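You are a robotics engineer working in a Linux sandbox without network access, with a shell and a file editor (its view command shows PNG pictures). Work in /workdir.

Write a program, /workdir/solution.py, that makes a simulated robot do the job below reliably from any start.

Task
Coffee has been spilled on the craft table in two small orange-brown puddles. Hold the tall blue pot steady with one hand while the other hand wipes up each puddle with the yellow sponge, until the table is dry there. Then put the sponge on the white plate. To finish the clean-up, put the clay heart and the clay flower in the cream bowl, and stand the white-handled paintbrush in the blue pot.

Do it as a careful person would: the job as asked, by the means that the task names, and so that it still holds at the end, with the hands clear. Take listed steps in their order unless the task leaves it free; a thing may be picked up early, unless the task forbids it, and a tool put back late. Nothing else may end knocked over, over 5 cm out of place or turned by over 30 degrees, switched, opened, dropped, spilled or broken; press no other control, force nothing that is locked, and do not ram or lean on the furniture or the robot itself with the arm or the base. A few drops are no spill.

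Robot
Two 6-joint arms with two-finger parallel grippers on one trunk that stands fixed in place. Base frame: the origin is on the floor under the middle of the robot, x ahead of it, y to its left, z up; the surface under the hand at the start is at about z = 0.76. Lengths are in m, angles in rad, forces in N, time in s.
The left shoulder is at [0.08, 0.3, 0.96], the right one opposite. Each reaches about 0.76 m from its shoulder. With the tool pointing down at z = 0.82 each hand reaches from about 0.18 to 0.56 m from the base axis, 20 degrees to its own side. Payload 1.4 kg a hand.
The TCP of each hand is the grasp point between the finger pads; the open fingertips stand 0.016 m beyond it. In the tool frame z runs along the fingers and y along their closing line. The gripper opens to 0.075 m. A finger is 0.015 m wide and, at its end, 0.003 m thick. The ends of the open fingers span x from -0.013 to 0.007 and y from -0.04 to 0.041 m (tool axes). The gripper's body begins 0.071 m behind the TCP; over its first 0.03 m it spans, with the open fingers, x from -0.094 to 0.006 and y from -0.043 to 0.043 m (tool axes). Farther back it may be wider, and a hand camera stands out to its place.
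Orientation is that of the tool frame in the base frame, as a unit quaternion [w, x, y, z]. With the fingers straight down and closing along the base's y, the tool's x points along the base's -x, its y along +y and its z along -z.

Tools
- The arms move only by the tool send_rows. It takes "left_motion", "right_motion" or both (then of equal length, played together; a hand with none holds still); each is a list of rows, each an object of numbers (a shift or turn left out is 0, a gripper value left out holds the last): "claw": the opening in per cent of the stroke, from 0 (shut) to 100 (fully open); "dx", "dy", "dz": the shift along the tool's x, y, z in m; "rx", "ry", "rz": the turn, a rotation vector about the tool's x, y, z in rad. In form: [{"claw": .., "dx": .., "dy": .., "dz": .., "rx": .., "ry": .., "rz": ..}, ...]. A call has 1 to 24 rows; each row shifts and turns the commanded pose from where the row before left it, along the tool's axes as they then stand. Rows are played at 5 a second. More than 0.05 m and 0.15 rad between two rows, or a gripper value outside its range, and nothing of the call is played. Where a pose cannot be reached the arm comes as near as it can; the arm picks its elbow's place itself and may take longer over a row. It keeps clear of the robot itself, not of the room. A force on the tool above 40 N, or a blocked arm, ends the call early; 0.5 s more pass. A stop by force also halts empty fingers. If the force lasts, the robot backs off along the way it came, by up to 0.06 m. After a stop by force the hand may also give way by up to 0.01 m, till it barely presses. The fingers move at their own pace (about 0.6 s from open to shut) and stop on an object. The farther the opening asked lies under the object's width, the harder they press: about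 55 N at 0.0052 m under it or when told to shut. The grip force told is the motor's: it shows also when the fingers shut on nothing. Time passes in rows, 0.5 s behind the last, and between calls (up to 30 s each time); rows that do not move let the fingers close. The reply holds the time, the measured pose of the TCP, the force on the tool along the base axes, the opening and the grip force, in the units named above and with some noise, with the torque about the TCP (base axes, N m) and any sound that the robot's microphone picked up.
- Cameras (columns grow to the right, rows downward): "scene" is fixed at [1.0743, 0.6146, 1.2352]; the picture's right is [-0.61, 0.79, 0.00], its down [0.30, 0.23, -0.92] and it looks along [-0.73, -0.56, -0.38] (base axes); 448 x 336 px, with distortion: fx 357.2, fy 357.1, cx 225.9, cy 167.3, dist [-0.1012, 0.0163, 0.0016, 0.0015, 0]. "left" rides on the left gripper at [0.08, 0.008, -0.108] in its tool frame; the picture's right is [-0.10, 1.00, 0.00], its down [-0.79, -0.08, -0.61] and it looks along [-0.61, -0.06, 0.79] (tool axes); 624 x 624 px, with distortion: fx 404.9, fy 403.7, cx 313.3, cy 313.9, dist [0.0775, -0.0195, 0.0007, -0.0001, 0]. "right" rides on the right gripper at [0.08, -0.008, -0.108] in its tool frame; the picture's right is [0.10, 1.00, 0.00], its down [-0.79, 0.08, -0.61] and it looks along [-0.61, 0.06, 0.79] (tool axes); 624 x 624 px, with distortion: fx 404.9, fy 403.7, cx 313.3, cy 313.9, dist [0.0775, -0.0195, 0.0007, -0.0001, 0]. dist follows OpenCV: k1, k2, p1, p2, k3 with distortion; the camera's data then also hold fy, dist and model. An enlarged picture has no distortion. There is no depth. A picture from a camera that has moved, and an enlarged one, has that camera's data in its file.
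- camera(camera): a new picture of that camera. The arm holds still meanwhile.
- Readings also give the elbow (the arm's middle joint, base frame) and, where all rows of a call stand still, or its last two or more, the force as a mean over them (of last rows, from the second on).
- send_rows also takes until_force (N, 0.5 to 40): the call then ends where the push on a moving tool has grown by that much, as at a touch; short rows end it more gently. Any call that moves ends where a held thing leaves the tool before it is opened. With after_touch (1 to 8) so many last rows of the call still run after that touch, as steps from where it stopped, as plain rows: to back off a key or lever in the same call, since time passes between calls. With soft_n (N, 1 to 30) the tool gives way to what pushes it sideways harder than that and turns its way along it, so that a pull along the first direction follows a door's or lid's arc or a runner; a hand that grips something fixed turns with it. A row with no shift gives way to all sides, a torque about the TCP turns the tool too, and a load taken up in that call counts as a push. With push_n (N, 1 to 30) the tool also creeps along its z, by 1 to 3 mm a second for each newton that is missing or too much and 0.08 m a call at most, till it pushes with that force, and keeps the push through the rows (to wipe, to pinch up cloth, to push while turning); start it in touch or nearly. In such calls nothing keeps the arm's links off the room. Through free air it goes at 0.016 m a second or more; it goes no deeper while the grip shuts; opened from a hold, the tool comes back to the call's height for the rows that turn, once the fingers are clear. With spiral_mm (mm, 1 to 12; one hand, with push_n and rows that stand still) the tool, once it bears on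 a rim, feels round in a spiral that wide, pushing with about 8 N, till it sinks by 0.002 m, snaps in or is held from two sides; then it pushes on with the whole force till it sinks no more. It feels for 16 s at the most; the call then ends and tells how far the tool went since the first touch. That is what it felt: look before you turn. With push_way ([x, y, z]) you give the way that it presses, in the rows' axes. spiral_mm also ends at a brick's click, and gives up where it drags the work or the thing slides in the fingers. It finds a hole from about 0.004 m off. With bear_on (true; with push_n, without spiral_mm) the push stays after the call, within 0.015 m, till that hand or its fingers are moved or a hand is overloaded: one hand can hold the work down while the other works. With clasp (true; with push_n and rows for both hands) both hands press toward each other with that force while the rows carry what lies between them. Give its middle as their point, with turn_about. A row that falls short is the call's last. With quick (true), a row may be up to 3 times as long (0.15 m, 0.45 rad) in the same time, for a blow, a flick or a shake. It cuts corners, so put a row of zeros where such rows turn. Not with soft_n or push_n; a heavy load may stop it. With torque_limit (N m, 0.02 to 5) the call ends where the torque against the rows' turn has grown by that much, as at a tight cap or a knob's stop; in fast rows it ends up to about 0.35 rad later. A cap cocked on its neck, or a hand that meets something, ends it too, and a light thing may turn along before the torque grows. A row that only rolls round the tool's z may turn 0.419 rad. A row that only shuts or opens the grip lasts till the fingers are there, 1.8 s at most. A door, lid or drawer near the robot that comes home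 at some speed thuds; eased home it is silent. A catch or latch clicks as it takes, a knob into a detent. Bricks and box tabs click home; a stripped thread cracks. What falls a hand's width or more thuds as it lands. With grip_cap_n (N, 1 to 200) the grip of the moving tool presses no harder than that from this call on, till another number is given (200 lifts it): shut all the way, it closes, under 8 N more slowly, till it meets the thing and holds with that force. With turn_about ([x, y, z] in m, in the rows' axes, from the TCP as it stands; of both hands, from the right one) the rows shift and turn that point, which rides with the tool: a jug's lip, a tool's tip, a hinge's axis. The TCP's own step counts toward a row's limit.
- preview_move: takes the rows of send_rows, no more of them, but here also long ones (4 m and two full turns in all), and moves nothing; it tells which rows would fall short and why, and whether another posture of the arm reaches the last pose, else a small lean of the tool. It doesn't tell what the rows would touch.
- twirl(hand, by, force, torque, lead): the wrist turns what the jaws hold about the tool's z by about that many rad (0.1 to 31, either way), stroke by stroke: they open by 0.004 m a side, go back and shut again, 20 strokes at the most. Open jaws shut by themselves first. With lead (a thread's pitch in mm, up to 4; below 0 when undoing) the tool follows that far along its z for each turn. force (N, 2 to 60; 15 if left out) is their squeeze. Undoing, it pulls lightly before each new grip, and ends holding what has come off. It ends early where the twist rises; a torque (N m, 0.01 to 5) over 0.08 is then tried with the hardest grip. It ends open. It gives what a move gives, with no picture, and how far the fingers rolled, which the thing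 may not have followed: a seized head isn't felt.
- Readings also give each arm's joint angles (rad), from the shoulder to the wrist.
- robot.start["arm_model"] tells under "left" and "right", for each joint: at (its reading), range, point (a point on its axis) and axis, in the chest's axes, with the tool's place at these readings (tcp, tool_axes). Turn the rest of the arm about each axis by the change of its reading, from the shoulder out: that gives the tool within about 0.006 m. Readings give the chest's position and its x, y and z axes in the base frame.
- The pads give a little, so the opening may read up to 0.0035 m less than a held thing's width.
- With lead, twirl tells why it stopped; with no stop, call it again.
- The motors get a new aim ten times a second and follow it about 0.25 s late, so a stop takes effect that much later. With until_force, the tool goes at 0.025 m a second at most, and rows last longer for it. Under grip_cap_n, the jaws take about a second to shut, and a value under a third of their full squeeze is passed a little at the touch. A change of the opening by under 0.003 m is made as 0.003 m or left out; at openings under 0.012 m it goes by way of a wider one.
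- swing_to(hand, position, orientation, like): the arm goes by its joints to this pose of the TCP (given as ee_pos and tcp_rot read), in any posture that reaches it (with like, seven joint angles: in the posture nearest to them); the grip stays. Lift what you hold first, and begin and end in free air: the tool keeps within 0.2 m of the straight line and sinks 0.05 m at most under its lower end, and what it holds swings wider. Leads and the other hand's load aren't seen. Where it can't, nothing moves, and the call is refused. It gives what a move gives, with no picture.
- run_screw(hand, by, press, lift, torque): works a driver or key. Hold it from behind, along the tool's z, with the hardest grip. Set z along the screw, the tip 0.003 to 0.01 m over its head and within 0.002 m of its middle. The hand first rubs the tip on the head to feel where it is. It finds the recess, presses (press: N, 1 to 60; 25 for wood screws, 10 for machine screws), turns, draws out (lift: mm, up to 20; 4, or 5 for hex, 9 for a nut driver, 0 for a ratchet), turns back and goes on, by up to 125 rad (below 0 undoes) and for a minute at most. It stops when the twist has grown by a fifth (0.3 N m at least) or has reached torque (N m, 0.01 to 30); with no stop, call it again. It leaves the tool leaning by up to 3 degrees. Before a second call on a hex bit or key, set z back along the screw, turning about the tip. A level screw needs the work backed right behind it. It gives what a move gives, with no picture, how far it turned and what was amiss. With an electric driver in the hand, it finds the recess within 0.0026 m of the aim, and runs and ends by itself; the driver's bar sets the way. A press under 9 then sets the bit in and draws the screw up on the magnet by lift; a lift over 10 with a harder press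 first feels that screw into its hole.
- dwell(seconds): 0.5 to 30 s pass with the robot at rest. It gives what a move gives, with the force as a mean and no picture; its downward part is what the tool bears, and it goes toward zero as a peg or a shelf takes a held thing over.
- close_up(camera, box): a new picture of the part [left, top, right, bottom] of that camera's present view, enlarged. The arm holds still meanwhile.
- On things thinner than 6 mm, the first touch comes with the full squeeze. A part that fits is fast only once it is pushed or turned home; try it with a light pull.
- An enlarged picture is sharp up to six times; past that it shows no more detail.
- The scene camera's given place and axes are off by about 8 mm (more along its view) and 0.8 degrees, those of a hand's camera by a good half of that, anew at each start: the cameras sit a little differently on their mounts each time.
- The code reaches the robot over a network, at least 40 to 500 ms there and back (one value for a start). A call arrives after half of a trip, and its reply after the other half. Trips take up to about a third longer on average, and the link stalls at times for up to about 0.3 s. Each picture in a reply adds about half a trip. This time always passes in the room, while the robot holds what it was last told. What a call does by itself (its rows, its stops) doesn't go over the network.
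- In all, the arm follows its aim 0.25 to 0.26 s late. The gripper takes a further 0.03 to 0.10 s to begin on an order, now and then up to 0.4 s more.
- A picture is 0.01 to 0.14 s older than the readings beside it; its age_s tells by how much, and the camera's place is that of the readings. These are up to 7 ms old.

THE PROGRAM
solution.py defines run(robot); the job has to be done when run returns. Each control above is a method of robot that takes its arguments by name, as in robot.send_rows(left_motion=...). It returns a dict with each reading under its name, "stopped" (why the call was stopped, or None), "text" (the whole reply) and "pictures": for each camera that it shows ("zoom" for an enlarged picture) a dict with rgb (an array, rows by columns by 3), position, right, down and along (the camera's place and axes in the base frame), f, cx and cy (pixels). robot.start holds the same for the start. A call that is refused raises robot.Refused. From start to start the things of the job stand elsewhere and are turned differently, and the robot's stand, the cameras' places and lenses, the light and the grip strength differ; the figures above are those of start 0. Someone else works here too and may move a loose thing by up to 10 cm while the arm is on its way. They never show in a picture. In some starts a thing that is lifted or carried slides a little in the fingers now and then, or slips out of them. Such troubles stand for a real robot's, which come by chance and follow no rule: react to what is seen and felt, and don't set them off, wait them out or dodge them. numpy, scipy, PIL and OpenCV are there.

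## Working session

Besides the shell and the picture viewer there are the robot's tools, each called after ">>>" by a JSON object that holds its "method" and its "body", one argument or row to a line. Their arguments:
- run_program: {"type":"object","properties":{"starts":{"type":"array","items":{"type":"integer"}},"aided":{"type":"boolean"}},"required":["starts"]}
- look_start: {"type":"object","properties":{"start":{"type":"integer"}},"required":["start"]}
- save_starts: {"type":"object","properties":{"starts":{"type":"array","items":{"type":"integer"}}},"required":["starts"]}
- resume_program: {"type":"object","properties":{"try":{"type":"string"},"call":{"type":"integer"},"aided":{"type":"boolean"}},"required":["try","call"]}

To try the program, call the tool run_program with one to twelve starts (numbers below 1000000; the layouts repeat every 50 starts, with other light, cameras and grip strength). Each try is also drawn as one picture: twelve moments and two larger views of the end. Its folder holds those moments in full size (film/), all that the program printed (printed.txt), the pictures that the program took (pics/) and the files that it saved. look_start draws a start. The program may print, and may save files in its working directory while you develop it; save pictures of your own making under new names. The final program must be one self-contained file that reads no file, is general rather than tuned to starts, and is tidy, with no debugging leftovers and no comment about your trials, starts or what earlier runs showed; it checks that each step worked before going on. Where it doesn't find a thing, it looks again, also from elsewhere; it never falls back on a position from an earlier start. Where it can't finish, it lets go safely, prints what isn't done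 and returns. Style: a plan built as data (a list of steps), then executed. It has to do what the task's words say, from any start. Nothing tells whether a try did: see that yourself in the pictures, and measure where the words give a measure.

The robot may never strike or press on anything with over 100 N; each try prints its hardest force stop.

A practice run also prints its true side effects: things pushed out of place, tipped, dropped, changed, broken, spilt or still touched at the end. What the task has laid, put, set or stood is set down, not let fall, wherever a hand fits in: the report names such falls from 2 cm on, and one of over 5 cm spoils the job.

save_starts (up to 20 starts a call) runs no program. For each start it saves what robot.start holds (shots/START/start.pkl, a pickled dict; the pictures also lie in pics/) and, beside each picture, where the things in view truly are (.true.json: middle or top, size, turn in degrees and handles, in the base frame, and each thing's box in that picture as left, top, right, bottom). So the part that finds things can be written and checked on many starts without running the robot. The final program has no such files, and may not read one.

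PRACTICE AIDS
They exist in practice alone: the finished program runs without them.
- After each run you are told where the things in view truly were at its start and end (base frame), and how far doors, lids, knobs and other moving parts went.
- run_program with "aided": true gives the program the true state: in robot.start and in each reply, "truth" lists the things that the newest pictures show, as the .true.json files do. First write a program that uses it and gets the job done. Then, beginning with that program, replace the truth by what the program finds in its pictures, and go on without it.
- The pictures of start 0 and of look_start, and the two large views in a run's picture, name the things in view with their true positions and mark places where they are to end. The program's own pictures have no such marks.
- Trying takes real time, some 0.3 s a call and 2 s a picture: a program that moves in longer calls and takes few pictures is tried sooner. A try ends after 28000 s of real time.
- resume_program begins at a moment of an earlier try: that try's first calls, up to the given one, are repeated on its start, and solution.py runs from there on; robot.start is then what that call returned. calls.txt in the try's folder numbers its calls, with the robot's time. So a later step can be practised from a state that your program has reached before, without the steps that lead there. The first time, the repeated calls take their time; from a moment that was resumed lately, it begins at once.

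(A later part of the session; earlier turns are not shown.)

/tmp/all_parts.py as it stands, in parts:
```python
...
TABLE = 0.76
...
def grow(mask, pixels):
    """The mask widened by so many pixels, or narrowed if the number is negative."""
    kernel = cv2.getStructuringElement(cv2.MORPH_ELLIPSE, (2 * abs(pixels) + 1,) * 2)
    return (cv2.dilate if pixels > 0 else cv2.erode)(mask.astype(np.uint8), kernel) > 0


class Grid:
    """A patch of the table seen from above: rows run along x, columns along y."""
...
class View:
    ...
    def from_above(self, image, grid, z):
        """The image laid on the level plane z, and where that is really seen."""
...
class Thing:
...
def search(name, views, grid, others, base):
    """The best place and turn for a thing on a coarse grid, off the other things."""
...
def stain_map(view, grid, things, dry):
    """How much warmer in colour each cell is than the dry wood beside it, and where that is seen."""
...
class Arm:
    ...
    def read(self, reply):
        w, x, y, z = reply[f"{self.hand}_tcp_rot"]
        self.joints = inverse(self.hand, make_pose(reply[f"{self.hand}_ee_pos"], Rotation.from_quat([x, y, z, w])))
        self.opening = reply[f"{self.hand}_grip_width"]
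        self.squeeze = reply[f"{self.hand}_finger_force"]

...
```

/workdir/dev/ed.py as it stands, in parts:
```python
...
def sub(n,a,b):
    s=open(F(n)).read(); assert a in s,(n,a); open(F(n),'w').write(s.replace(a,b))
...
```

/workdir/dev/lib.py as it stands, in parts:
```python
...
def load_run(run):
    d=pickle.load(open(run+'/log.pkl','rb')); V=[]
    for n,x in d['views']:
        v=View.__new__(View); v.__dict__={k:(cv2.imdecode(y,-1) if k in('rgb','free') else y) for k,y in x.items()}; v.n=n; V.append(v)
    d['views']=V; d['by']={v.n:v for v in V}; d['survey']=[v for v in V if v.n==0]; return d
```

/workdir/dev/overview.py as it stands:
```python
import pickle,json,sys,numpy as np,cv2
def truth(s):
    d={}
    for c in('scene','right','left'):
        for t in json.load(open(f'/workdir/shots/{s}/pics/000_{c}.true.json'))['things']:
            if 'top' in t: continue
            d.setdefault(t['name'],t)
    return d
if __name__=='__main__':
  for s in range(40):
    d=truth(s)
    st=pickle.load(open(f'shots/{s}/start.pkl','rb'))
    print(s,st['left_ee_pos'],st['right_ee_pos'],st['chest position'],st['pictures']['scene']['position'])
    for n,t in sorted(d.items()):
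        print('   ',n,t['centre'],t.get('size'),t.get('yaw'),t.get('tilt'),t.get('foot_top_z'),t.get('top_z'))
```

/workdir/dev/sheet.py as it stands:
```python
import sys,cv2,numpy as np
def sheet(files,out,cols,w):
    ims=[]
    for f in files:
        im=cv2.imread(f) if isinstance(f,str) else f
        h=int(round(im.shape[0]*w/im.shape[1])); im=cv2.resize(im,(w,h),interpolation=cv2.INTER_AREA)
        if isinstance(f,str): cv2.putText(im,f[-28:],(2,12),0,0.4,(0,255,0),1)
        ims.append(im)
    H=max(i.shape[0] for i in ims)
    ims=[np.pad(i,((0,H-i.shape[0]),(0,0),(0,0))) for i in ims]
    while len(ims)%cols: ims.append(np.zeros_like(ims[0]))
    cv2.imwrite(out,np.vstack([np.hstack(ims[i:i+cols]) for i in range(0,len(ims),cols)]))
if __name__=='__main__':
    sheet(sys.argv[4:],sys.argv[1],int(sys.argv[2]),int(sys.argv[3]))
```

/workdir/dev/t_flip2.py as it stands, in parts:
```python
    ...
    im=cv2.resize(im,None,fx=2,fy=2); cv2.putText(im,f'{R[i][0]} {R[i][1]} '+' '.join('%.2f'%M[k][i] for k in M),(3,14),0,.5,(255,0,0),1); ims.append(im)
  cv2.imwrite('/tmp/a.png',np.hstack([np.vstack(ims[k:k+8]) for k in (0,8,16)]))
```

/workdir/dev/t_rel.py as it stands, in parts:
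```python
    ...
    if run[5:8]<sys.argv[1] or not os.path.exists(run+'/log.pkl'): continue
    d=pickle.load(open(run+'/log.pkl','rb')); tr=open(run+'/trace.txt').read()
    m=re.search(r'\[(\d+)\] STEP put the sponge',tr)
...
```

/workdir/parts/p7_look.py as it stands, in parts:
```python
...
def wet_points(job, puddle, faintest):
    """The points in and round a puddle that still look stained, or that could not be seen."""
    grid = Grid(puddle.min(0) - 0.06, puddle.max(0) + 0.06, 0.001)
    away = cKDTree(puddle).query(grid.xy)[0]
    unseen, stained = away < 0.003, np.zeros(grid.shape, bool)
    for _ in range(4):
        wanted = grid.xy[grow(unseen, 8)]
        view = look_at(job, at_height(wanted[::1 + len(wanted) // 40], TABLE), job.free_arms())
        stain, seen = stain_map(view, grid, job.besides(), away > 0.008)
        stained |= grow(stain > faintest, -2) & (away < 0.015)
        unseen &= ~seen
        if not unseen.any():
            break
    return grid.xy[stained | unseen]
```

```bash
cd /workdir && cat parts/p3_find.py
```

```text
# -------------------------------------------------------------------------- things

def draw_outline(discs=(), polygon=None):
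    """Evenly spaced points round a union of discs (x, y, r) and a polygon, all given in mm."""
    canvas = np.zeros((1000, 1000), np.uint8)
    for x, y, r in discs:
        cv2.circle(canvas, (round(500 + 4 * x), round(500 + 4 * y)), round(4 * r), 1, -1)
    if polygon:
        cv2.fillPoly(canvas, [np.round(500 + 4 * np.array(polygon)).astype(np.int32)], 1)
    contour = cv2.findContours(canvas, cv2.RETR_EXTERNAL, cv2.CHAIN_APPROX_NONE)[0][0][:, 0]
    return (contour[::max(len(contour) // 100, 6)] - 500) / 4000


@dataclass(frozen=True, eq=False)
class Shape:
    """What a thing looks like from above, and the room that it takes."""
    outline: np.ndarray     # its most telling level edge
    level: float            # height of that edge over the table
    colour: str             # colour map that is high inside the edge
    period: float           # turn after which it looks the same; 0 if it is round
    match: float            # least score of a true find
    solids: tuple           # upright cylinders (x, y, radius, height) that cover it

    @property
    def size(self):
        return norm(self.outline).max()

    @property
    def points(self):
        return np.vstack([at_height(self.outline[::3], 0.0), at_height(self.outline[1::3], self.level)])


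PETALS = ((-26.3, -10.7, 10.3), (-22.3, 17, 12.2), (3.1, 27, 12.6),
          (24.1, 1.2, 12.1), (15.6, -28.9, 9.4), (-12.8, -28.5, 11.1))
DOME = (-2, -5, 23)
BRUSH_HALF = 0.093          # the bristles are at the brush's +x end
SHAPES = {
    "pot": Shape(draw_outline([(0, 0, 34)]), 0.094, "blue", 0, 0.68, ((0, 0, 0.036, 0.095),)),
    "bowl": Shape(draw_outline([(0, 0, 74)]), 0.067, "cream", 0, 0.64, ((0, 0, 0.075, 0.068),)),
    "plate": Shape(draw_outline([(0, 0, 99.5)]), 0.019, "white", 0, 0.65, ((0, 0, 0.1, 0.02),)),
    "sponge": Shape(draw_outline(polygon=[(-45, -31.5), (45, -31.5), (45, 31.5), (-45, 31.5)]),
                    0.034, "green", np.pi, 0.62,
                    tuple((x, y, 0.018, 0.034) for x in (-0.03, 0, 0.03) for y in (-0.014, 0.014))),
    "flower": Shape(draw_outline(PETALS + (DOME,)), 0.013, "pale", 2 * np.pi, 0.55,
                    ((0, 0, 0.04, 0.014), (-0.002, -0.005, 0.022, 0.035))),
    "heart": Shape(draw_outline([(-14.3, 11.2, 14.2), (14.3, 11.2, 14.2)],
                                [(0, -26), (24, 0.8), (0, 11), (-24, 0.8)]),
                   0.01, "pale", 2 * np.pi, 0.7, ((0, 0.003, 0.03, 0.012),)),
    "brush": Shape(draw_outline(polygon=[(-93, -2), (93, -3.5), (93, 3.5), (-93, 2)]),
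                   0.004, "pale", 2 * np.pi, 0.7,
                   tuple((x, 0, 0.006, 0.007) for x in np.linspace(-0.09, 0.09, 15))),
}
STANDING_BRUSH = (0, 0, 0.068, 0.175)       # the room over the pot that it may lean into


@dataclass(eq=False)
class Thing:
    name: str
    xy: np.ndarray
    yaw: float
    base: float = 0.0       # height of its underside over the table
    score: float = 1.0
    in_view: float = 1.0    # share of it that the pictures showed
    contents: tuple = ()    # solids of what has been put in it
    upturned: object = None     # if it lies upside down: the pose of its mirror image, in its own frame

    @property
    def fit(self):
        """The score of the part in view, as a share of what a true find has at least."""
        return self.score / max(self.in_view, 0.15) / SHAPES[self.name].match

    def is_sure(self, least_in_view=0.7, least_fit=1.0):
        return self.in_view > least_in_view and self.fit > least_fit

    def lies_like(self, other):
        period = SHAPES[self.name].period
        return norm(self.xy - other.xy) < 0.014 and (not period or abs(wrap(self.yaw - other.yaw, period)) < 15 * DEG)

    @property
    def rim(self):
        return apply(self.pose, at_height(SHAPES[self.name].outline[::5], SHAPES[self.name].level))

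    @property
    def pose(self):
        return shift(*self.xy, TABLE + self.base) @ turn("z", self.yaw)

    @property
    def solids(self):
        solids = np.array(SHAPES[self.name].solids + self.contents, float)
        solids[:, :2] = apply(self.pose, at_height(solids[:, :2], 0.0))[:, :2]
        return solids + (0, 0, 0, self.base)

    def hull(self):
        circles = [(x, y, radius, z) for x, y, radius, height in self.solids for z in (0, height)]
        if self.name == "bowl":         # things may lie under its overhang
            circles = [(*self.xy, radius + 0.005, z) for radius, z in HOLLOWS["bowl"]]
        return np.vstack([ring((x, y), radius, TABLE + z) for x, y, radius, z in circles])


# ------------------------------------------------------------------ finding things

WORK_AREA = ((0.22, -0.7), (0.8, 0.68))


def ramp(value, low, high):
    return np.clip((value - low) / (high - low), 0, 1)


def warmth(rgb):
    return np.log((rgb[..., 0] + 6) / (rgb[..., 1] + 6))


def thin_parts(layer, width):
    """How far a layer rises over its surroundings in patches that are narrower than so many pixels."""
    kernel = cv2.getStructuringElement(cv2.MORPH_ELLIPSE, (round(width) | 1,) * 2)
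    return cv2.morphologyEx(layer.astype(np.float32), cv2.MORPH_TOPHAT, kernel)


def colour_maps(rgb, seen):
    """How much each pixel has each colour, from 0 to 1, judged against the wood in the picture."""
    red, green, blue = np.moveaxis(np.log(rgb + 6), -1, 0)
    warm, cool = red - green, blue - green
    wood = seen & (warm > -0.02) & (warm < 0.4) & (cool < -0.17) & (cool > -0.8) & (green > 4.6)
    plain = wood & (cool < -0.22)
    wood_warm, wood_cool = np.median([warm[plain], cool[plain]], 1) if plain.sum() > 200 else (0.2, -0.36)
    light = ramp(green, 4.2, 4.6) * ramp(warm, -0.12, -0.04)
    grey = np.minimum(ramp(cool / wood_cool, 0.3, 0.1), ramp(green, 5.45, 5.35))
    return {"blue": ramp(blue - red, 0.05, 0.3) * ramp(green, 5.2, 4.8),
            "green": ramp(wood_warm - warm, 0.26, 0.4) * ramp(-cool, 0.03, 0.15),
            "white": ramp(cool / wood_cool, 0.5, 0.3) * ramp(green, 4.7, 5.1),
            "pale": ramp(cool / wood_cool, 0.85, 0.55) * light,
            "cream": ramp(cool / wood_cool, 1.15, 0.85) * light * (1 - grey),
            "red": ramp(warm - wood_warm, 0.1, 0.3),
            "wood": wood * ramp(cool / wood_cool, 0.45, 0.65)}


def edge_field(rgb):
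    """Strength and direction of edges as complex numbers, with the angle doubled."""
    light = np.log(rgb + 20)
    slope = cv2.Sobel(light, -1, 0, 1, scale=1 / 8) + 1j * cv2.Sobel(light, -1, 1, 0, scale=1 / 8)
    tensor = (slope**2).mean(-1)
    return tensor / (abs(tensor) + 0.025**2)


def top_views(views, grid, z, hiders=()):
    """For each view: the plane z from above, where it is seen, and how much the view counts there."""
    points = at_height(grid.xy, z)
    for view in views:
        open_to_view = np.ones_like(view.free)
        for thing in hiders:
            pixels = np.clip(view.project(thing.hull()), -5000, 5000).astype(np.int32)
            cv2.fillConvexPoly(open_to_view, cv2.convexHull(pixels), 0)
        footprint = view.footprint(points)
        smooth = blur(view.rgb, np.clip(0.4 * grid.step / footprint.min(), 0.5, 4))
        flat, seen = view.from_above(np.dstack([smooth, open_to_view]), grid, z)
        seen = grow(seen & (flat[..., 3] > 0.5), -1)
        if seen.any():
            yield np.ascontiguousarray(flat[..., :3]), seen, seen / (footprint**2 + 0.0007**2)


def evidence(name, views, grid, others, base):
    """Layers over the grid, averaged over the views: two of edges, the thing's colour, red bristles, and 'seen'."""
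    shape = SHAPES[name]
    hiders = [thing for thing in others if SHAPES[thing.name].level > shape.level + 0.015]
    total = np.zeros(grid.shape + (5,), np.float32)
    for flat, seen, weight in top_views(views, grid, TABLE + base + shape.level, hiders):
        edges = edge_field(blur(flat, 0.0007 / grid.step))
        colour, bristles = colour_maps(flat, seen)[shape.colour], np.zeros(grid.shape)
        if name == "brush":
            colour, bristles = (thin_parts(layer, 0.018 / grid.step) for layer in (colour, warmth(flat)))
        total += np.dstack([edges.real, edges.imag, colour, ramp(bristles, 0.06, 0.21), seen]) * weight[..., None]
    return total / np.maximum(total[..., 4:], 1e-6)


def probes(name, yaw):
    """Points about a thing's middle, and the weight of each evidence layer at each of them."""
    def group(points, *weights):
        return points, np.stack(np.broadcast_arrays(*weights, points[:, 0])[:-1], -1) / len(points)

    def stretch(start, end, y=0.0):
        return np.linspace((start, y), (end, y), round((end - start) / 0.002))

    if name == "brush":
        groups = [group(stretch(-0.092, 0.05), 0, 0, 0.65, 0), group(stretch(0.079, 0.091), 0, 0, -0.1, 0.4),
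                  group(stretch(-0.108, -0.095), 0, 0, -0.1, -0.1), group(stretch(0.06, 0.073), 0, 0, 0, -0.2),
                  *(group(stretch(-0.09, 0.09, y), 0, 0, -0.2, 0) for y in (-0.007, 0.007))]
    else:
        outline = SHAPES[name].outline
        along = np.roll(outline, -1, 0) - np.roll(outline, 1, 0)
        across = 2 * (np.arctan2(along[:, 1], along[:, 0]) + yaw) + np.pi
        groups = [group(outline, 0.7 * np.cos(across), 0.7 * np.sin(across), 0, 0),
                  group(np.vstack([outline[::2] * k for k in (0.3, 0.6, 0.85)]), 0, 0, 0.45, 0),
                  group(outline[::2] * (1 + 0.016 / norm(outline[::2]))[:, None], 0, 0, -0.25, 0)]
    points, weights = (np.vstack(part) for part in zip(*groups))
    return points @ turn("z", yaw)[:2, :2].T, weights


def search(name, views, grid, others, base):
    """The best place and turn for a thing on a coarse grid, off the other things."""
    layers = evidence(name, views, grid, others, base)
    reach = norm(probes(name, 0.0)[0]).max()
    half = int(reach / grid.step) + 2
    vacant = np.ones(grid.shape, bool)
    for x, y, radius, _ in (solid for thing in others if thing.name != "bowl" for solid in thing.solids):
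        vacant &= norm(grid.xy - (x, y)) > radius + 0.004
    best = Thing(name, grid.low, 0.0, base, -1.0)
    for yaw in np.arange(0, SHAPES[name].period or 1e-3, 2.5 * grid.step / reach):
        points, weights = probes(name, yaw)
        kernel = np.zeros((2 * half + 1, 2 * half + 1, 4), np.float32)
        np.add.at(kernel, tuple(np.round(points / grid.step + half).astype(int).T), weights)
        score = vacant * sum(cv2.filter2D(layers[..., k], -1, kernel[..., k], borderType=cv2.BORDER_CONSTANT)
                             for k in np.flatnonzero(weights.any(0)))
        cell = np.unravel_index(score.argmax(), score.shape)
        if score[cell] > best.score:
            best = Thing(name, grid.xy[cell], yaw, base, score[cell])
    return best


def refine(thing, views, others):
    """The thing fitted finely, within some millimetres of where it was found."""
    shape, size = SHAPES[thing.name], SHAPES[thing.name].size
    grid = Grid(thing.xy - size - 0.04, thing.xy + size + 0.04, 0.001)
    layers = blur(evidence(thing.name, views, grid, others, thing.base), 0.8)
    moves = np.array(list(product(range(-3, 4), repeat=2)))
    for step in (0.0022, 0.001, 0.0004):
        options = []
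        for yaw in thing.yaw + np.arange(-3, 4) * step / size if shape.period else [0.0]:
            points, weights = probes(thing.name, yaw)
            cells = ((thing.xy + step * moves[:, None] + points - grid.low) / grid.step).astype(np.float32)
            values = cv2.remap(layers, cells[..., 1], cells[..., 0], cv2.INTER_LINEAR)
            score = (values[..., :4] * weights).sum((1, 2))
            k = score.argmax()
            options.append(replace(thing, xy=thing.xy + step * moves[k], yaw=yaw, score=score[k],
                                   in_view=values[k, :, 4].mean()))
        thing = max(options, key=lambda option: option.score)
    return thing


def find(name, views, others, area=WORK_AREA, base=0.0):
    return refine(search(name, views, Grid(*area, 0.002), others, base), views, others)


def either_way_up(flower, view):
    """The flower as it was found, or as it lies on its dome, tipped to some side, if that fits clearly better."""
    least_score = max(flower.score + 0.04, 0.62 * flower.in_view)
    for toward in np.arange(0, 360, 20) * DEG:
        frame = (shift(*flower.xy, TABLE + 0.031) @ turn("z", toward) @ turn("y", 27 * DEG)
                 @ MIRROR @ shift(z=-TABLE - SHAPES["flower"].level))
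        image = find("flower", [view.within(frame)], [], ((-0.075, -0.075), (0.075, 0.075)))
        if image.score > max(flower.score, least_score):
            flower = replace(flower, score=image.score, upturned=np.linalg.inv(flower.pose) @ frame @ image.pose)
    return flower


def handle_in(view, pot):
    """Whether the brush's white handle shows as a streak against the pot's dark inside."""
    grid = Grid(pot.xy - 0.04, pot.xy + 0.04, 0.001)
    for flat, seen, _ in top_views([view], grid, TABLE + SHAPES["pot"].level):
        streaks = cv2.morphologyEx(flat[..., 0], cv2.MORPH_TOPHAT, np.ones((13, 13), np.uint8)) > 35
        return (streaks & seen & (norm(grid.xy - pot.xy) < 0.026)).sum() > 35
    return False


def rod_scores(view, poses):
    """How well a view shows a rod like the brush within 0.01 m of each pose, before any background."""
    red, green, blue = np.moveaxis(np.log(blur(view.rgb, 0.8) + 20), -1, 0)
    layers = np.dstack([0.6 * green, blue - red, red - green, view.free])
    axis = apply(poses, np.outer(np.linspace(-0.087, 0.087, 96), (1, 0, 0)) + (0, 0, SHAPES["brush"].level))
    aside = np.cross(poses[:, None, :3, 0], axis - view.pose[:3, 3])
    aside /= norm(aside)[..., None]
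    strips = [cv2.remap(layers, view.project(axis + offset * aside).astype(np.float32), None, cv2.INTER_LINEAR)
              for offset in np.linspace(-0.017, 0.017, 35)]
    strips = np.reshape(strips, (35, len(poses), 12, 8, 4)).mean(3)
    middle = (strips[5:-7] + strips[7:-5]) / 2
    to_left, to_right = (middle - strips[:-12])[..., :3], (middle - strips[12:])[..., :3]
    contrast = (to_left * to_right).sum(-1) / (np.maximum(norm(to_left), norm(to_right)) + 1e-6)
    seen = middle[..., 3] > 0.7
    return ((ramp(contrast, 0.03, 0.15) * seen).sum(-1) / np.maximum(seen.sum(-1), 7)).max(0)


def coffee_map(views, grid, things):
    """Where the table looks like coffee, where like wood, and where it is seen at all."""
    total = np.zeros(grid.shape + (3,), np.float32)
    for flat, seen, weight in top_views(views, grid, TABLE, things):
        colours = colour_maps(flat, seen)
        total += np.dstack([colours["red"], colours["wood"], seen]) * weight[..., None]
    return np.moveaxis(total / np.maximum(total[..., 2:], 1e-6) > 0.6, -1, 0)


def find_bare_table(views, things):
    """The x of the table's front edge, and of the mat that covers its far side."""
    grid = Grid((0.22, -0.3), (0.85, 0.3), 0.002)
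    _, wood, seen = coffee_map(views, grid, things)
    bare = np.flatnonzero(wood.sum(1) > 0.4 * seen.sum(1))
    run = max(np.split(bare, 1 + np.flatnonzero(np.diff(bare) > 3)), key=len)
    return grid.xy[run[[0, -1]], 0, 0] if len(run) > 100 else None


def find_puddles(views, things, bare):
    """The points of each coffee-coloured patch that has bare wood round it, largest first."""
    grid = Grid((bare[0] + 0.012, WORK_AREA[0][1]), (bare[1], WORK_AREA[1][1]), 0.002)
    coffee, wood, seen = coffee_map(views, grid, things)
    count, labels = cv2.connectedComponents(grow(grow(coffee, -2), 2).astype(np.uint8))
    puddles = []
    for patch in (labels == k for k in range(1, count)):
        round_it = grow(patch, 7) & ~grow(patch, 2) & seen
        if 0.0005 < patch.sum() * grid.step**2 < 0.012 and wood[round_it].sum() > 0.72 * round_it.sum():
            puddles.append(grid.xy[patch | grow(patch, 5) & ~seen])
    return sorted(puddles, key=len, reverse=True)


def stain_map(view, grid, things, dry):
    """How much warmer in colour each cell is than the dry wood beside it, and where that is seen."""
    for flat, seen, _ in top_views([view], grid, TABLE, things):
        warm, wood = warmth(flat), dry & (colour_maps(flat, seen)["wood"] > 0.5)
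        if wood.sum() > 300:
            return (warm - np.percentile(warm[wood], 90)) * seen, seen
    return np.zeros(grid.shape), np.zeros(grid.shape, bool)
```

```bash
cd /workdir && cat dev/lib.py; cat dev/trace.py | head -80; ls runs | cut -c1-3 | uniq -c | tail -20; grep -n "def wiping" -A28 parts/p6_plan.py parts/p4_room.py
```

```text
import glob,sys,pickle,json,time,os
sys.path.insert(0,'/workdir/dev')
_src=''.join(open(f).read() for f in sorted(glob.glob('/workdir/parts/p*.py')))
open(f'/tmp/all_parts.py','w').write(_src)
exec(compile(_src,'/tmp/all_parts.py','exec'))
np.set_printoptions(precision=4,suppress=True,linewidth=190)
from overview import truth
from sheet import sheet
def load_views(run):
    views,M,tips=pickle.load(open(run+'/m.pkl','rb')); mod={h:ArmModel(h,v) for h,v in pickle.load(open(run+'/cal.pkl','rb')).items()}
    for v in views: v.pose=mod[v.hand].pose(v.joints)@mod[v.hand].mount()
    return views,mod
def load_run(run):
    d=pickle.load(open(run+'/log.pkl','rb')); V=[]
    for n,x in d['views']:
        v=View.__new__(View); v.__dict__={k:(cv2.imdecode(y,-1) if k in('rgb','free') else y) for k,y in x.items()}; v.n=n; V.append(v)
    d['views']=V; d['by']={v.n:v for v in V}; d['survey']=[v for v in V if v.n==0]; return d


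# ---- dev tracing
import pickle as _pickle, time as _time
_N=dict(pot='brush pot',bowl='cereal bowl',plate='side plate',sponge='sponge',flower='clay flower',heart='clay heart',brush='flat paintbrush')
_G={'views':[],'job':None,'r':None}
def _p(*a): print(f"[{_G['r'].n}]",*a)
def _th(t): return f'{t.name}({t.xy[0]:.3f},{t.xy[1]:.3f},{wrap(t.yaw)/DEG:.0f}) s{t.score/max(t.in_view,.01):.2f} v{t.in_view:.2f}'
class _Rec:
    def __init__(s, r):
        s._r=r; s.start=r.start; s.Refused=r.Refused; s.log=[]; s.truth={}; s.n=0; _G['r']=s; s._t(r.start)
    def _t(s, rep):
        job=_G['job']
        for t in rep.get('truth') or []:
            if not(isinstance(t,dict) and 'centre' in t): continue
            n=next((k for k,v in _N.items() if v==t['name']),None)
            if not n: continue
            c=np.array(t['centre']); old=s.truth.get(n); s.truth[n]=c; arm=job and job.holder(n)
            if arm and n!='pot':
                if arm.hand+'_ee_pos' not in rep: continue
                import copy; arm=copy.copy(arm); arm.read(rep)
                e=apply(np.linalg.inv(arm.pose),c[None])[0]-apply(np.linalg.inv(arm.grasp.hold),np.array([[0,0,SHAPES[n].solids[-1][3]/2]]))[0]
                if norm(e-_G.get(('e',n),1))>.004:
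                    _G['e',n]=e; _p('   inhand',n,(e*1e3).round(),'tilt',t.get('tilt'),round(np.degrees(np.arccos((arm.pose@np.linalg.inv(arm.grasp.hold))[2,2]))),'w',arm.opening,'at',c)
            elif old is not None and norm(c-old)>.006: _p('   TRUTH moved',n,old,c,t.get('yaw'),t.get('tilt'))
    def __getattr__(s, name):
        def call(**kw):
            assert s.n<380,'too long'
            rep=getattr(s._r,name)(**kw); s.n+=1; s.log.append((name,kw,{k:v for k,v in rep.items() if k!='pictures'})); s._t(rep)
            return rep
        return call
def _wrap(name,post):
    f=globals()[name]
    def g(*a,**k):
        r=f(*a,**k); post(r,*a,**k); return r
    globals()[name]=g
def _see(r,*a,**k):
    import sys
    if 'look' in (sys._getframe(3).f_code.co_name,sys._getframe(4).f_code.co_name): return
    o=_G.get('see')
    if not(o and o[0]==_G['r'].n and o[1].name==r.name and norm(o[1].xy-r.xy)<.003): _p('   see',_th(r))
    _G['see']=(_G['r'].n,r)
_wrap('refine',_see)
_wrap('fit_arms',lambda r,v,m,t:_p('cal miss',round(r[1]*1e3,2),'views',len({*m[0],*m[1]}),len(v),list(t)))
_wrap('calibrate',lambda r,*a:_G['views'].extend((0,v) for v in r))
_wrap('wet_points',lambda r,*a:_p('   wet',len(r)))
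_wrap('find_puddles',lambda r,v,t,b:_p('puddles',[(len(p),p.mean(0).round(3).tolist()) for p in r],b) or _G.update(puddles=list(r)))
_ji=Job.__init__
def _j(s,r): _ji(s,r); _G['job']=s
Job.__init__=_j
_al=Arm.locate
def _l(s,v):
    import sys
    if sys._getframe(1).f_code.co_name=='look': _G['views'].append((_G['r'].n,v))
    return _al(s,v)
Arm.locate=_l
_wrap('handle_in',lambda r,*a:_p('   brush score',r))
_co=close_on
def close_on(job,arm,g,*a):
    _p('grasp',g.name,arm.hand,f'w{g.width*1e3:.0f} tilt{np.degrees(np.arcsin(-g.hold[2,0])):.0f} c{g.cost:.1f}',g.hold[:2,3]); _co(job,arm,g,*a); _p(f'   held w{arm.opening*1e3:.1f} F{arm.squeeze}')
_cs=carry_out
def carry_out(job,step): _p('STEP',step.text); return _cs(job,step)
_run=run
def run(robot):
    import sys,io
    np.set_printoptions(precision=3,suppress=True,linewidth=190)
    r=_Rec(robot); real=sys.stdout; sys.stdout=buf=io.StringIO()
    try: _run(r)
    finally:
        sys.stdout=real; open('trace.txt','w').write(buf.getvalue())
        print('\n'.join(l for l in buf.getvalue().split('\n') if l and l[0]!='['))
        _pickle.dump(dict(log=r.log,views=[(n,{k:(cv2.imencode('.png',x)[1] if k in('rgb','free') else x) for k,x in v.__dict__.items()}) for n,v in _G['views']],puddles=_G.get('puddles'),cal={h:a.model.values for h,a in _G['job'].arms.items()}),open('log.pkl','wb')); import resource; print('cpu',round(_time.process_time()),'MB',resource.getrusage(0).ru_maxrss//1000)
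_ra=rearrange
def rearrange(job,t,*a): _p('REARRANGE',t.name); _ra(job,t,*a)
_sl=Arm.slide
def _s(s,pose,*a,**k):
    _sl(s,pose,*a,**k)
    if s.grasp: _p('     slide miss',((s.pose-pose)[:3,3]*1e3).round(1))
Arm.slide=_s
_wrap('rod_scores',lambda r,*a:_p('   rod',r.max().round(2),r.argmax()-90,r[87:94].max().round(2)))
     12 020
     12 021
      1 022
      1 023
      1 024
      1 025
      1 026
     12 027
     12 028
     12 029
      1 030
      1 031
     12 032
     12 033
     12 034
     12 035
     12 036
     12 037
     12 038
     12 039
parts/p6_plan.py:156:def wiping(puddle, things):
parts/p6_plan.py-157-    """The sponge set down at one corner of a puddle and led round it, over all of its edge."""
parts/p6_plan.py-158-    ways, costs = [], []
parts/p6_plan.py-159-    for yaw, (margin, cost) in product(np.arange(0, 360, 10) * DEG, ((0.012, 0), (0.004, 0.6), (-0.004, 1.5))):
parts/p6_plan.py-160-        local = puddle @ turn("z", yaw)[:2, :2]
parts/p6_plan.py-161-        spare = SQUEEZED_SPONGE - np.ptp(local, axis=0) / 2
parts/p6_plan.py-162-        half = np.maximum(-spare, 0.008) + margin
parts/p6_plan.py-163-        for ahead in {0.0, max(spare[0] - 0.005, 0.0)}:     # a small stain may also go under one end
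parts/p6_plan.py-164-            middle = (local.min(0) + local.max(0)) / 2 - (ahead, 0)
parts/p6_plan.py-165-            lap = middle + half * [(-1, -1), (-1, -1), (-1, 0), (-1, 1), (0, 1), (1, 1), (1, 0), (1, -1), (0, -1)]
parts/p6_plan.py-166-            ways.append(turn("z", yaw) @ shift(*lap.T, TABLE + np.r_[0.03, np.zeros(8)]))
parts/p6_plan.py-167-            costs.append(cost + 10 * ahead)
parts/p6_plan.py-168-    ways = np.array(ways)
parts/p6_plan.py-169-    return Target(ways, costs + tightness(gap_of_thing("sponge", ways, things).min(1) + 0.0055))
parts/p6_plan.py-170-
parts/p6_plan.py-171-
parts/p6_plan.py-172-# ------------------------------------------------------------------------ planning
parts/p6_plan.py-173-
parts/p6_plan.py-174-SAFE_HEIGHT = 0.105     # over the table, clear of anything that may stand on it
parts/p6_plan.py-175-COST = itemgetter(0)    # of an option
parts/p6_plan.py-176-
parts/p6_plan.py-177-
parts/p6_plan.py-178-class Job:
parts/p6_plan.py-179-    """The arms, what is known about the table, and how to get about on it."""
parts/p6_plan.py-180-
parts/p6_plan.py-181-    def __init__(self, robot):
parts/p6_plan.py-182-        self.robot = robot
parts/p6_plan.py-183-        self.arms = {hand: Arm(robot, hand) for hand in SIDE}
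parts/p6_plan.py-184-        self.views = []             # of the table as it was at first
```

```bash
cd /workdir && cat > dev/t_ring.py <<'E'
# stains beyond the puddle's first outline in the wet-check views
import sys; sys.path.insert(0,'dev')
from lib import *
import re
NM=dict(pot='brush pot',bowl='cereal bowl',plate='side plate',flower='clay flower',heart='clay heart',brush='flat paintbrush')
ims=[];share=[]
for run in sorted(glob.glob('runs/0*')):
    if run[5:8]<sys.argv[1] or not os.path.exists(run+'/log.pkl'): continue
    tr=open(run+'/trace.txt').read()
    m0=re.search(r'\[(\d+)\] STEP wipe',tr)
    if not m0: continue
    d=load_run(run); k=0; last=int(m0[1])
    for m in re.finditer(r'\[(\d+)\]    wet (\d+)',tr):
        n=int(m[1]); V=[v for v in d['views'] if last<v.n<=n]; last=n
        T={}
        for _,_,rep in d['log'][:n]:
            for t in rep.get('truth') or []:
                if isinstance(t,dict) and 'centre' in t:
                    for a,b in NM.items():
                        if b==t['name']: T[a]=Thing(a,np.array(t['centre'][:2]),np.radians(t.get('yaw') or 0))
        puddle=d['puddles'][k]; grid=Grid(puddle.min(0)-.06,puddle.max(0)+.06,.001); away=cKDTree(puddle).query(grid.xy)[0]
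        other=cKDTree(d['puddles'][1]).query(grid.xy)[0] if k==0 else away+1
        S=np.zeros(grid.shape,bool)
        for v in V:
            stain,seen=stain_map(v,grid,list(T.values()),away>.008); S|=seen
            bad=grow(stain>.05,-2)&(away>=.015)&(away<.045)&(away<other)
            if bad.any():
                print(run[5:],k,v.n,bad.sum(),stain[bad].max().round(2),away[bad].min().round(3),away[bad].max().round(3),[int((grow(stain>f,-2)&bad).sum()) for f in (.08,.1,.12)],flush=True)
                flat,_=v.from_above(v.rgb,grid,TABLE); im=(flat[...,::-1]*(0.4+0.6*seen[...,None])).astype(np.uint8); im[grow(bad,6)&~grow(bad,5)]=(0,255,0)
                im=cv2.resize(im,(200,200)); cv2.putText(im,run[5:8]+run[14:],(3,18),0,.6,(255,0,0),2); ims.append(im)
        share.append(S[(away>.003)&(away<.03)].mean())
        if m[2]=='0': k+=1
        if k>1: break
print(len(share),np.percentile(share,[0,5,25,50,75]))
ims+=[ims[0]*0]*(-len(ims)%8)
cv2.imwrite('/tmp/a.png',np.vstack([np.hstack(ims[k:k+8]) for k in range(0,len(ims),8)]))
E
timeout 570 python dev/t_ring.py 020
```

```text
039_start302 0 111 53 0.16 0.022 0.027 [30, 5, 0]
312 [0.5856 0.6832 0.8094 0.8813 0.9377]
```

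View /tmp/a.png

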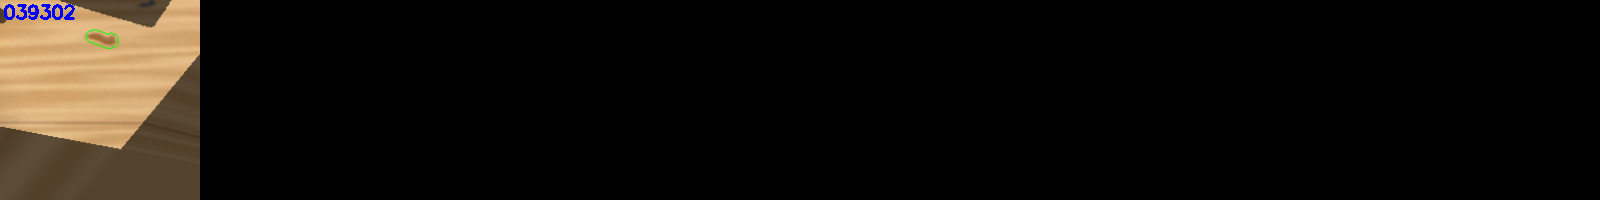

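```bash
cd /workdir && cat dev/ed.py && python - <<'E'
import sys; sys.path.insert(0,'dev')
from ed import *
sub(7,'''    away = cKDTree(puddle).query(grid.xy)[0]
    unseen, stained''','''    away, from_any = (cKDTree(points).query(grid.xy)[0] for points in (puddle, np.vstack(job.puddles)))
    spread = (away < 0.045) & (away <= from_any)        # a thing that is slid into a puddle spreads it
    unseen, stained''')
sub(7,'''grow(stain > faintest, -2) & (away < 0.015)''','''grow(stain > faintest, -2) & spread''')
E
grep -n "def wet_points" -A18 parts/p7_look.py; sh dev/build.sh; cat parts/p4_room.py parts/p5_arm.py
```

```text
import glob
def F(n): return glob.glob(f'/workdir/parts/p{n}_*.py')[0]
def sub(n,a,b):
    s=open(F(n)).read(); assert a in s,(n,a); open(F(n),'w').write(s.replace(a,b))
def span(n,a,b,new):
    "replace from the start of a up to (not including) b; b=None: to the end"
    s=open(F(n)).read(); i=s.index(a); j=s.index(b,i+1) if b else len(s); open(F(n),'w').write(s[:i]+new+s[j:])
193:def wet_points(job, puddle, faintest):
194-    """The points in and round a puddle that still look stained, or that could not be seen."""
195-    grid = Grid(puddle.min(0) - 0.06, puddle.max(0) + 0.06, 0.001)
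196-    away, from_any = (cKDTree(points).query(grid.xy)[0] for points in (puddle, np.vstack(job.puddles)))
197-    spread = (away < 0.045) & (away <= from_any)        # a thing that is slid into a puddle spreads it
198-    unseen, stained = away < 0.003, np.zeros(grid.shape, bool)
199-    for _ in range(4):
200-        wanted = grid.xy[grow(unseen, 8)]
201-        view = look_at(job, at_height(wanted[::1 + len(wanted) // 40], TABLE), job.free_arms())
202-        stain, seen = stain_map(view, grid, job.besides(), away > 0.008)
203-        stained |= grow(stain > faintest, -2) & spread
204-        unseen &= ~seen
205-        if not unseen.any():
206-            break
207-    return grid.xy[stained | unseen]
208-
209-
# ----------------------------------------------------------------------- clearance
# The robot and what it holds are balls (x, y, z, radius); things are upright cylinders.

FULL_OPENING = 0.075
FINGER_SLICES = ((0.0143, -0.008, 0.0034), (0.005, -0.015, 0.005), (-0.005, -0.024, 0.007),
                 (-0.017, -0.035, 0.011), (-0.03, -0.05, 0.016), (-0.044, -0.072, 0.022),
                 (-0.058, -0.094, 0.025))                        # z, far edge in x, thickness
HOLLOWS = {"pot": ((0, 0.004), (0.029, 0.004), (0.031, 0.095)),    # inner walls as (radius, height)
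           "bowl": ((0, 0.008), (0.034, 0.008), (0.053, 0.022), (0.065, 0.043), (0.071, 0.068)),
           "plate": ((0, 0.009), (0.06, 0.009), (0.1, 0.02))}


def hand_balls(hand, opening):
    """The hand in the tool frame: fingers, slide, motors, and the camera on its stalk."""
    balls = [(x, side * (opening + thick) / 2, z, thick / 2)
             for side in (-1, 1) for z, edge, thick in FINGER_SLICES
             for x in np.linspace(edge + thick / 2, 0.0065 - thick / 2, 2 + int(-edge / 0.02))]
    balls += [(x, y, -0.08, 0.014) for x in np.linspace(-0.082, -0.006, 4) for y in (-0.032, 0, 0.032)]
    balls += [(-0.044, 0, z, 0.032) for z in (-0.11, -0.145, -0.18)]
    balls += [(x, 0.005 * SIDE[hand], -0.12, 0.008) for x in (0, 0.02, 0.04, 0.06)]
    return np.array(balls + [(0.086, 0.008 * SIDE[hand], -0.116, 0.019)])


def place_balls(pose, balls):
    centres = apply(pose, balls[:, :3])
    return at_height(centres, balls[:, 3])


def arm_balls(hand, pose, balls):
    """The given balls of the tool frame, with those of wrist and forearm, in the base frame."""
    elbow, pitch, wrist, _ = link_frames(hand, inverse(hand, pose))
    return np.concatenate([place_balls(pose, balls),
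                           place_balls(wrist, np.array([[0, 0, 0.06, 0.044]])),
                           place_balls(pitch, np.array([[0, 0, 0, 0.048]])),
                           place_balls(elbow, np.array([[x, 0, 0.06, 0.04] for x in (0, 0.06, 0.12, 0.18)]))], -2)


def gap_to_things(balls, things):
    """Least distance from the balls to the things; leading axes of balls are kept."""
    gap = np.full(balls.shape[:-2], 1.0)
    up = balls[..., 2] - TABLE
    for thing in things:
        for k, (x, y, radius, height) in enumerate(thing.solids):
            out = np.hypot(balls[..., 0] - x, balls[..., 1] - y)
            beside, above = out - radius, up - height
            away = np.where((beside > 0) & (above > 0), np.hypot(beside, above), np.maximum(beside, above))
            if k == 0 and thing.name in HOLLOWS:
                wall = np.array(HOLLOWS[thing.name])
                runs = np.diff(wall, axis=0) / norm(np.diff(wall, axis=0))[:, None]
                within = [(up - z) * dr - (out - r) * dz for (r, z), (dr, dz) in zip(wall, runs)]
                away = np.maximum(away, np.min(within, 0))
            gap = np.minimum(gap, (away - balls[..., 3]).min(-1))
    return gap


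def gap_to_table(balls):
    return (balls[..., 2] - balls[..., 3]).min(-1) - TABLE


def gap_to_balls(balls, others):
    """Least distance from the balls to other balls, up to 0.06 m."""
    flat = balls.reshape(-1, 4)
    gap = np.full(len(flat), 0.06)
    near = np.flatnonzero(np.isfinite(cKDTree(others[:, :3]).query(flat[:, :3], distance_upper_bound=0.15)[0]))
    for part in np.array_split(near, 1 + len(near) // 2000):
        gap[part] = (cdist(flat[part, :3], others[:, :3]) - others[:, 3]).min(1) - flat[part, 3]
    return gap.reshape(balls.shape[:-1]).min(-1)


def line(start, end, step=0.015):
    """Poses from just after start to end, on a straight line and turning evenly."""
    twist = twist_between(start, end)
    count = max(1, int(np.ceil(max(norm(twist[:3]), 0.15 * norm(twist[3:])) / step)))
    return np.array([start @ twist_pose(twist * k / count) for k in range(1, count + 1)])


def joint_distance(change):
    return norm(change * (2, 2, 1.5, 1, 1, 1))


def joint_line(start, end, step):
    count = max(1, int(np.ceil(joint_distance(end - start) / step)))
    return np.linspace(start, end, count + 1)[1:]


# ---------------------------------------------------------------------------- arms

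FULL_SQUEEZE = 200      # the grip cap that stands for none


class Trouble(Exception):
    """A step did not go as planned, and may be tried again."""


class Blocked(Trouble):
    """An arm has not moved, because something is in its way."""


class Misplaced(Trouble):
    """A thing is not seen where it was."""


class Stuck(Exception):
    """A step cannot be done."""


class Arm:
    """One arm, moved and read in the corrected base frame."""
    LAG = np.array([0.015, 0.03, 0.03, 0.03, 0.02, 0.02])      # most that free joints trail their aim

    def __init__(self, robot, hand):
        self.robot, self.hand, self.model = robot, hand, ArmModel(hand)
        self.read(robot.start)
        self.aim = self.joints
        self.grasp = None
        self.way_out = []           # poses that lead back from a thing into free air
        self.reserved = []

    def read(self, reply):
        w, x, y, z = reply[f"{self.hand}_tcp_rot"]
        self.joints = inverse(self.hand, make_pose(reply[f"{self.hand}_ee_pos"], Rotation.from_quat([x, y, z, w])))
        self.opening = reply[f"{self.hand}_grip_width"]
        self.squeeze = reply[f"{self.hand}_finger_force"]

    @property
    def pose(self):
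        return self.model.pose(self.joints)

    @property
    def balls(self):
        """The hand and what it carries; a dish that it holds stays on the table."""
        balls, carries = hand_balls(self.hand, self.opening), self.grasp and self.grasp.name not in HOLLOWS
        return np.vstack([balls, at_height(self.grasp.load, 0.0)]) if carries else balls

    @property
    def held(self):
        """The held thing, as it would lie on the table under the hand."""
        pose = self.pose @ np.linalg.inv(self.grasp.hold)
        return Thing(self.grasp.name, pose[:2, 3], np.arctan2(pose[1, 0], pose[0, 0]))

    @contextmanager
    def reserving(self, poses):
        """Keep the other arm out of the room that this one needs at these poses."""
        self.reserved = poses
        try:
            yield
        finally:
            self.reserved = []

    def send(self, rows, **options):
        reply = self.robot.send_rows(**{f"{self.hand}_motion": rows}, **options)
        self.read(reply)
        hitch = reply["stopped"] or "out of reach" in reply["text"] and f"the {self.hand} hand fell short"
        if hitch:
            self.aim = self.joints
        return hitch

    def drive(self, path):
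        """Play a path of joint readings."""
        while len(path):
            part, path = path[:24], path[24:]
            poses = forward(self.hand, np.array([self.aim, *part]))
            hitch = self.send([dict(zip(("dx", "dy", "dz", "rx", "ry", "rz"), twist_between(a, b).tolist()))
                               for a, b in zip(poses, poses[1:])])
            if hitch:
                raise Trouble(hitch)
            self.aim = part[-1]

    def follow(self, *poses, step=0.012):
        """Lead the aim through the poses on straight lines."""
        corners = [self.model.pose(self.aim), *poses]
        self.drive(self.model.joints(np.vstack([line(a, b, step) for a, b in zip(corners, corners[1:])])))

    def slide(self, pose, step=0.008):
        """Go straight to the pose, keeping the lead that the aim now has over the soft joints."""
        lead = np.clip(self.aim - self.joints, -self.LAG, self.LAG)
        self.drive(self.model.joints(line(self.pose, pose, step)) + lead)

    def settle(self, pose, tolerance, tries=3):
        for _ in range(tries):
            if norm(twist_between(self.pose, pose)[:3]) > tolerance:
                self.slide(pose)

    def grip(self, opening, force=FULL_SQUEEZE):
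        self.send([{"claw": float(np.clip(100 * opening / FULL_OPENING, 0, 100))}, {"dx": 0}], grip_cap_n=force)

    def open_to(self, opening):
        if abs(self.opening - opening) > 0.002:
            self.grip(opening)

    def withdraw(self):
        way, self.way_out = self.way_out, []
        if way:
            self.follow(*way, step=0.01)

    def locate(self, view):
        """Give a view its true pose, and mask what the hand and its load hide in it."""
        tool = self.model.pose(view.joints)
        view.pose = tool @ self.model.mount()
        parts = [np.array(list(product((-0.094, 0.008), (-0.075, 0.075), (-0.056, -0.09))))]
        parts += [np.array([(x, side * y, z) for z, edge, thick in FINGER_SLICES + ((0.016, -0.008, 0.003),)
                            for x in (edge, 0.0065) for y in (self.opening / 2, self.opening / 2 + thick)])
                  for side in (-1, 1)]
        if self.grasp:
            parts.append(1.15 * self.grasp.load)
        hidden = np.zeros_like(view.free)
        for part in parts:
            pixels = np.clip(view.project(apply(tool, part)), -9000, 9000).astype(np.int32)
            cv2.fillConvexPoly(hidden, cv2.convexHull(pixels), 1)
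        view.free = (~grow(hidden, round(0.008 * view.focal[0]))).astype(np.uint8)
        return view

    def picture(self):
        return View(self.robot.camera(camera=self.hand)["pictures"][self.hand], self.hand)
```

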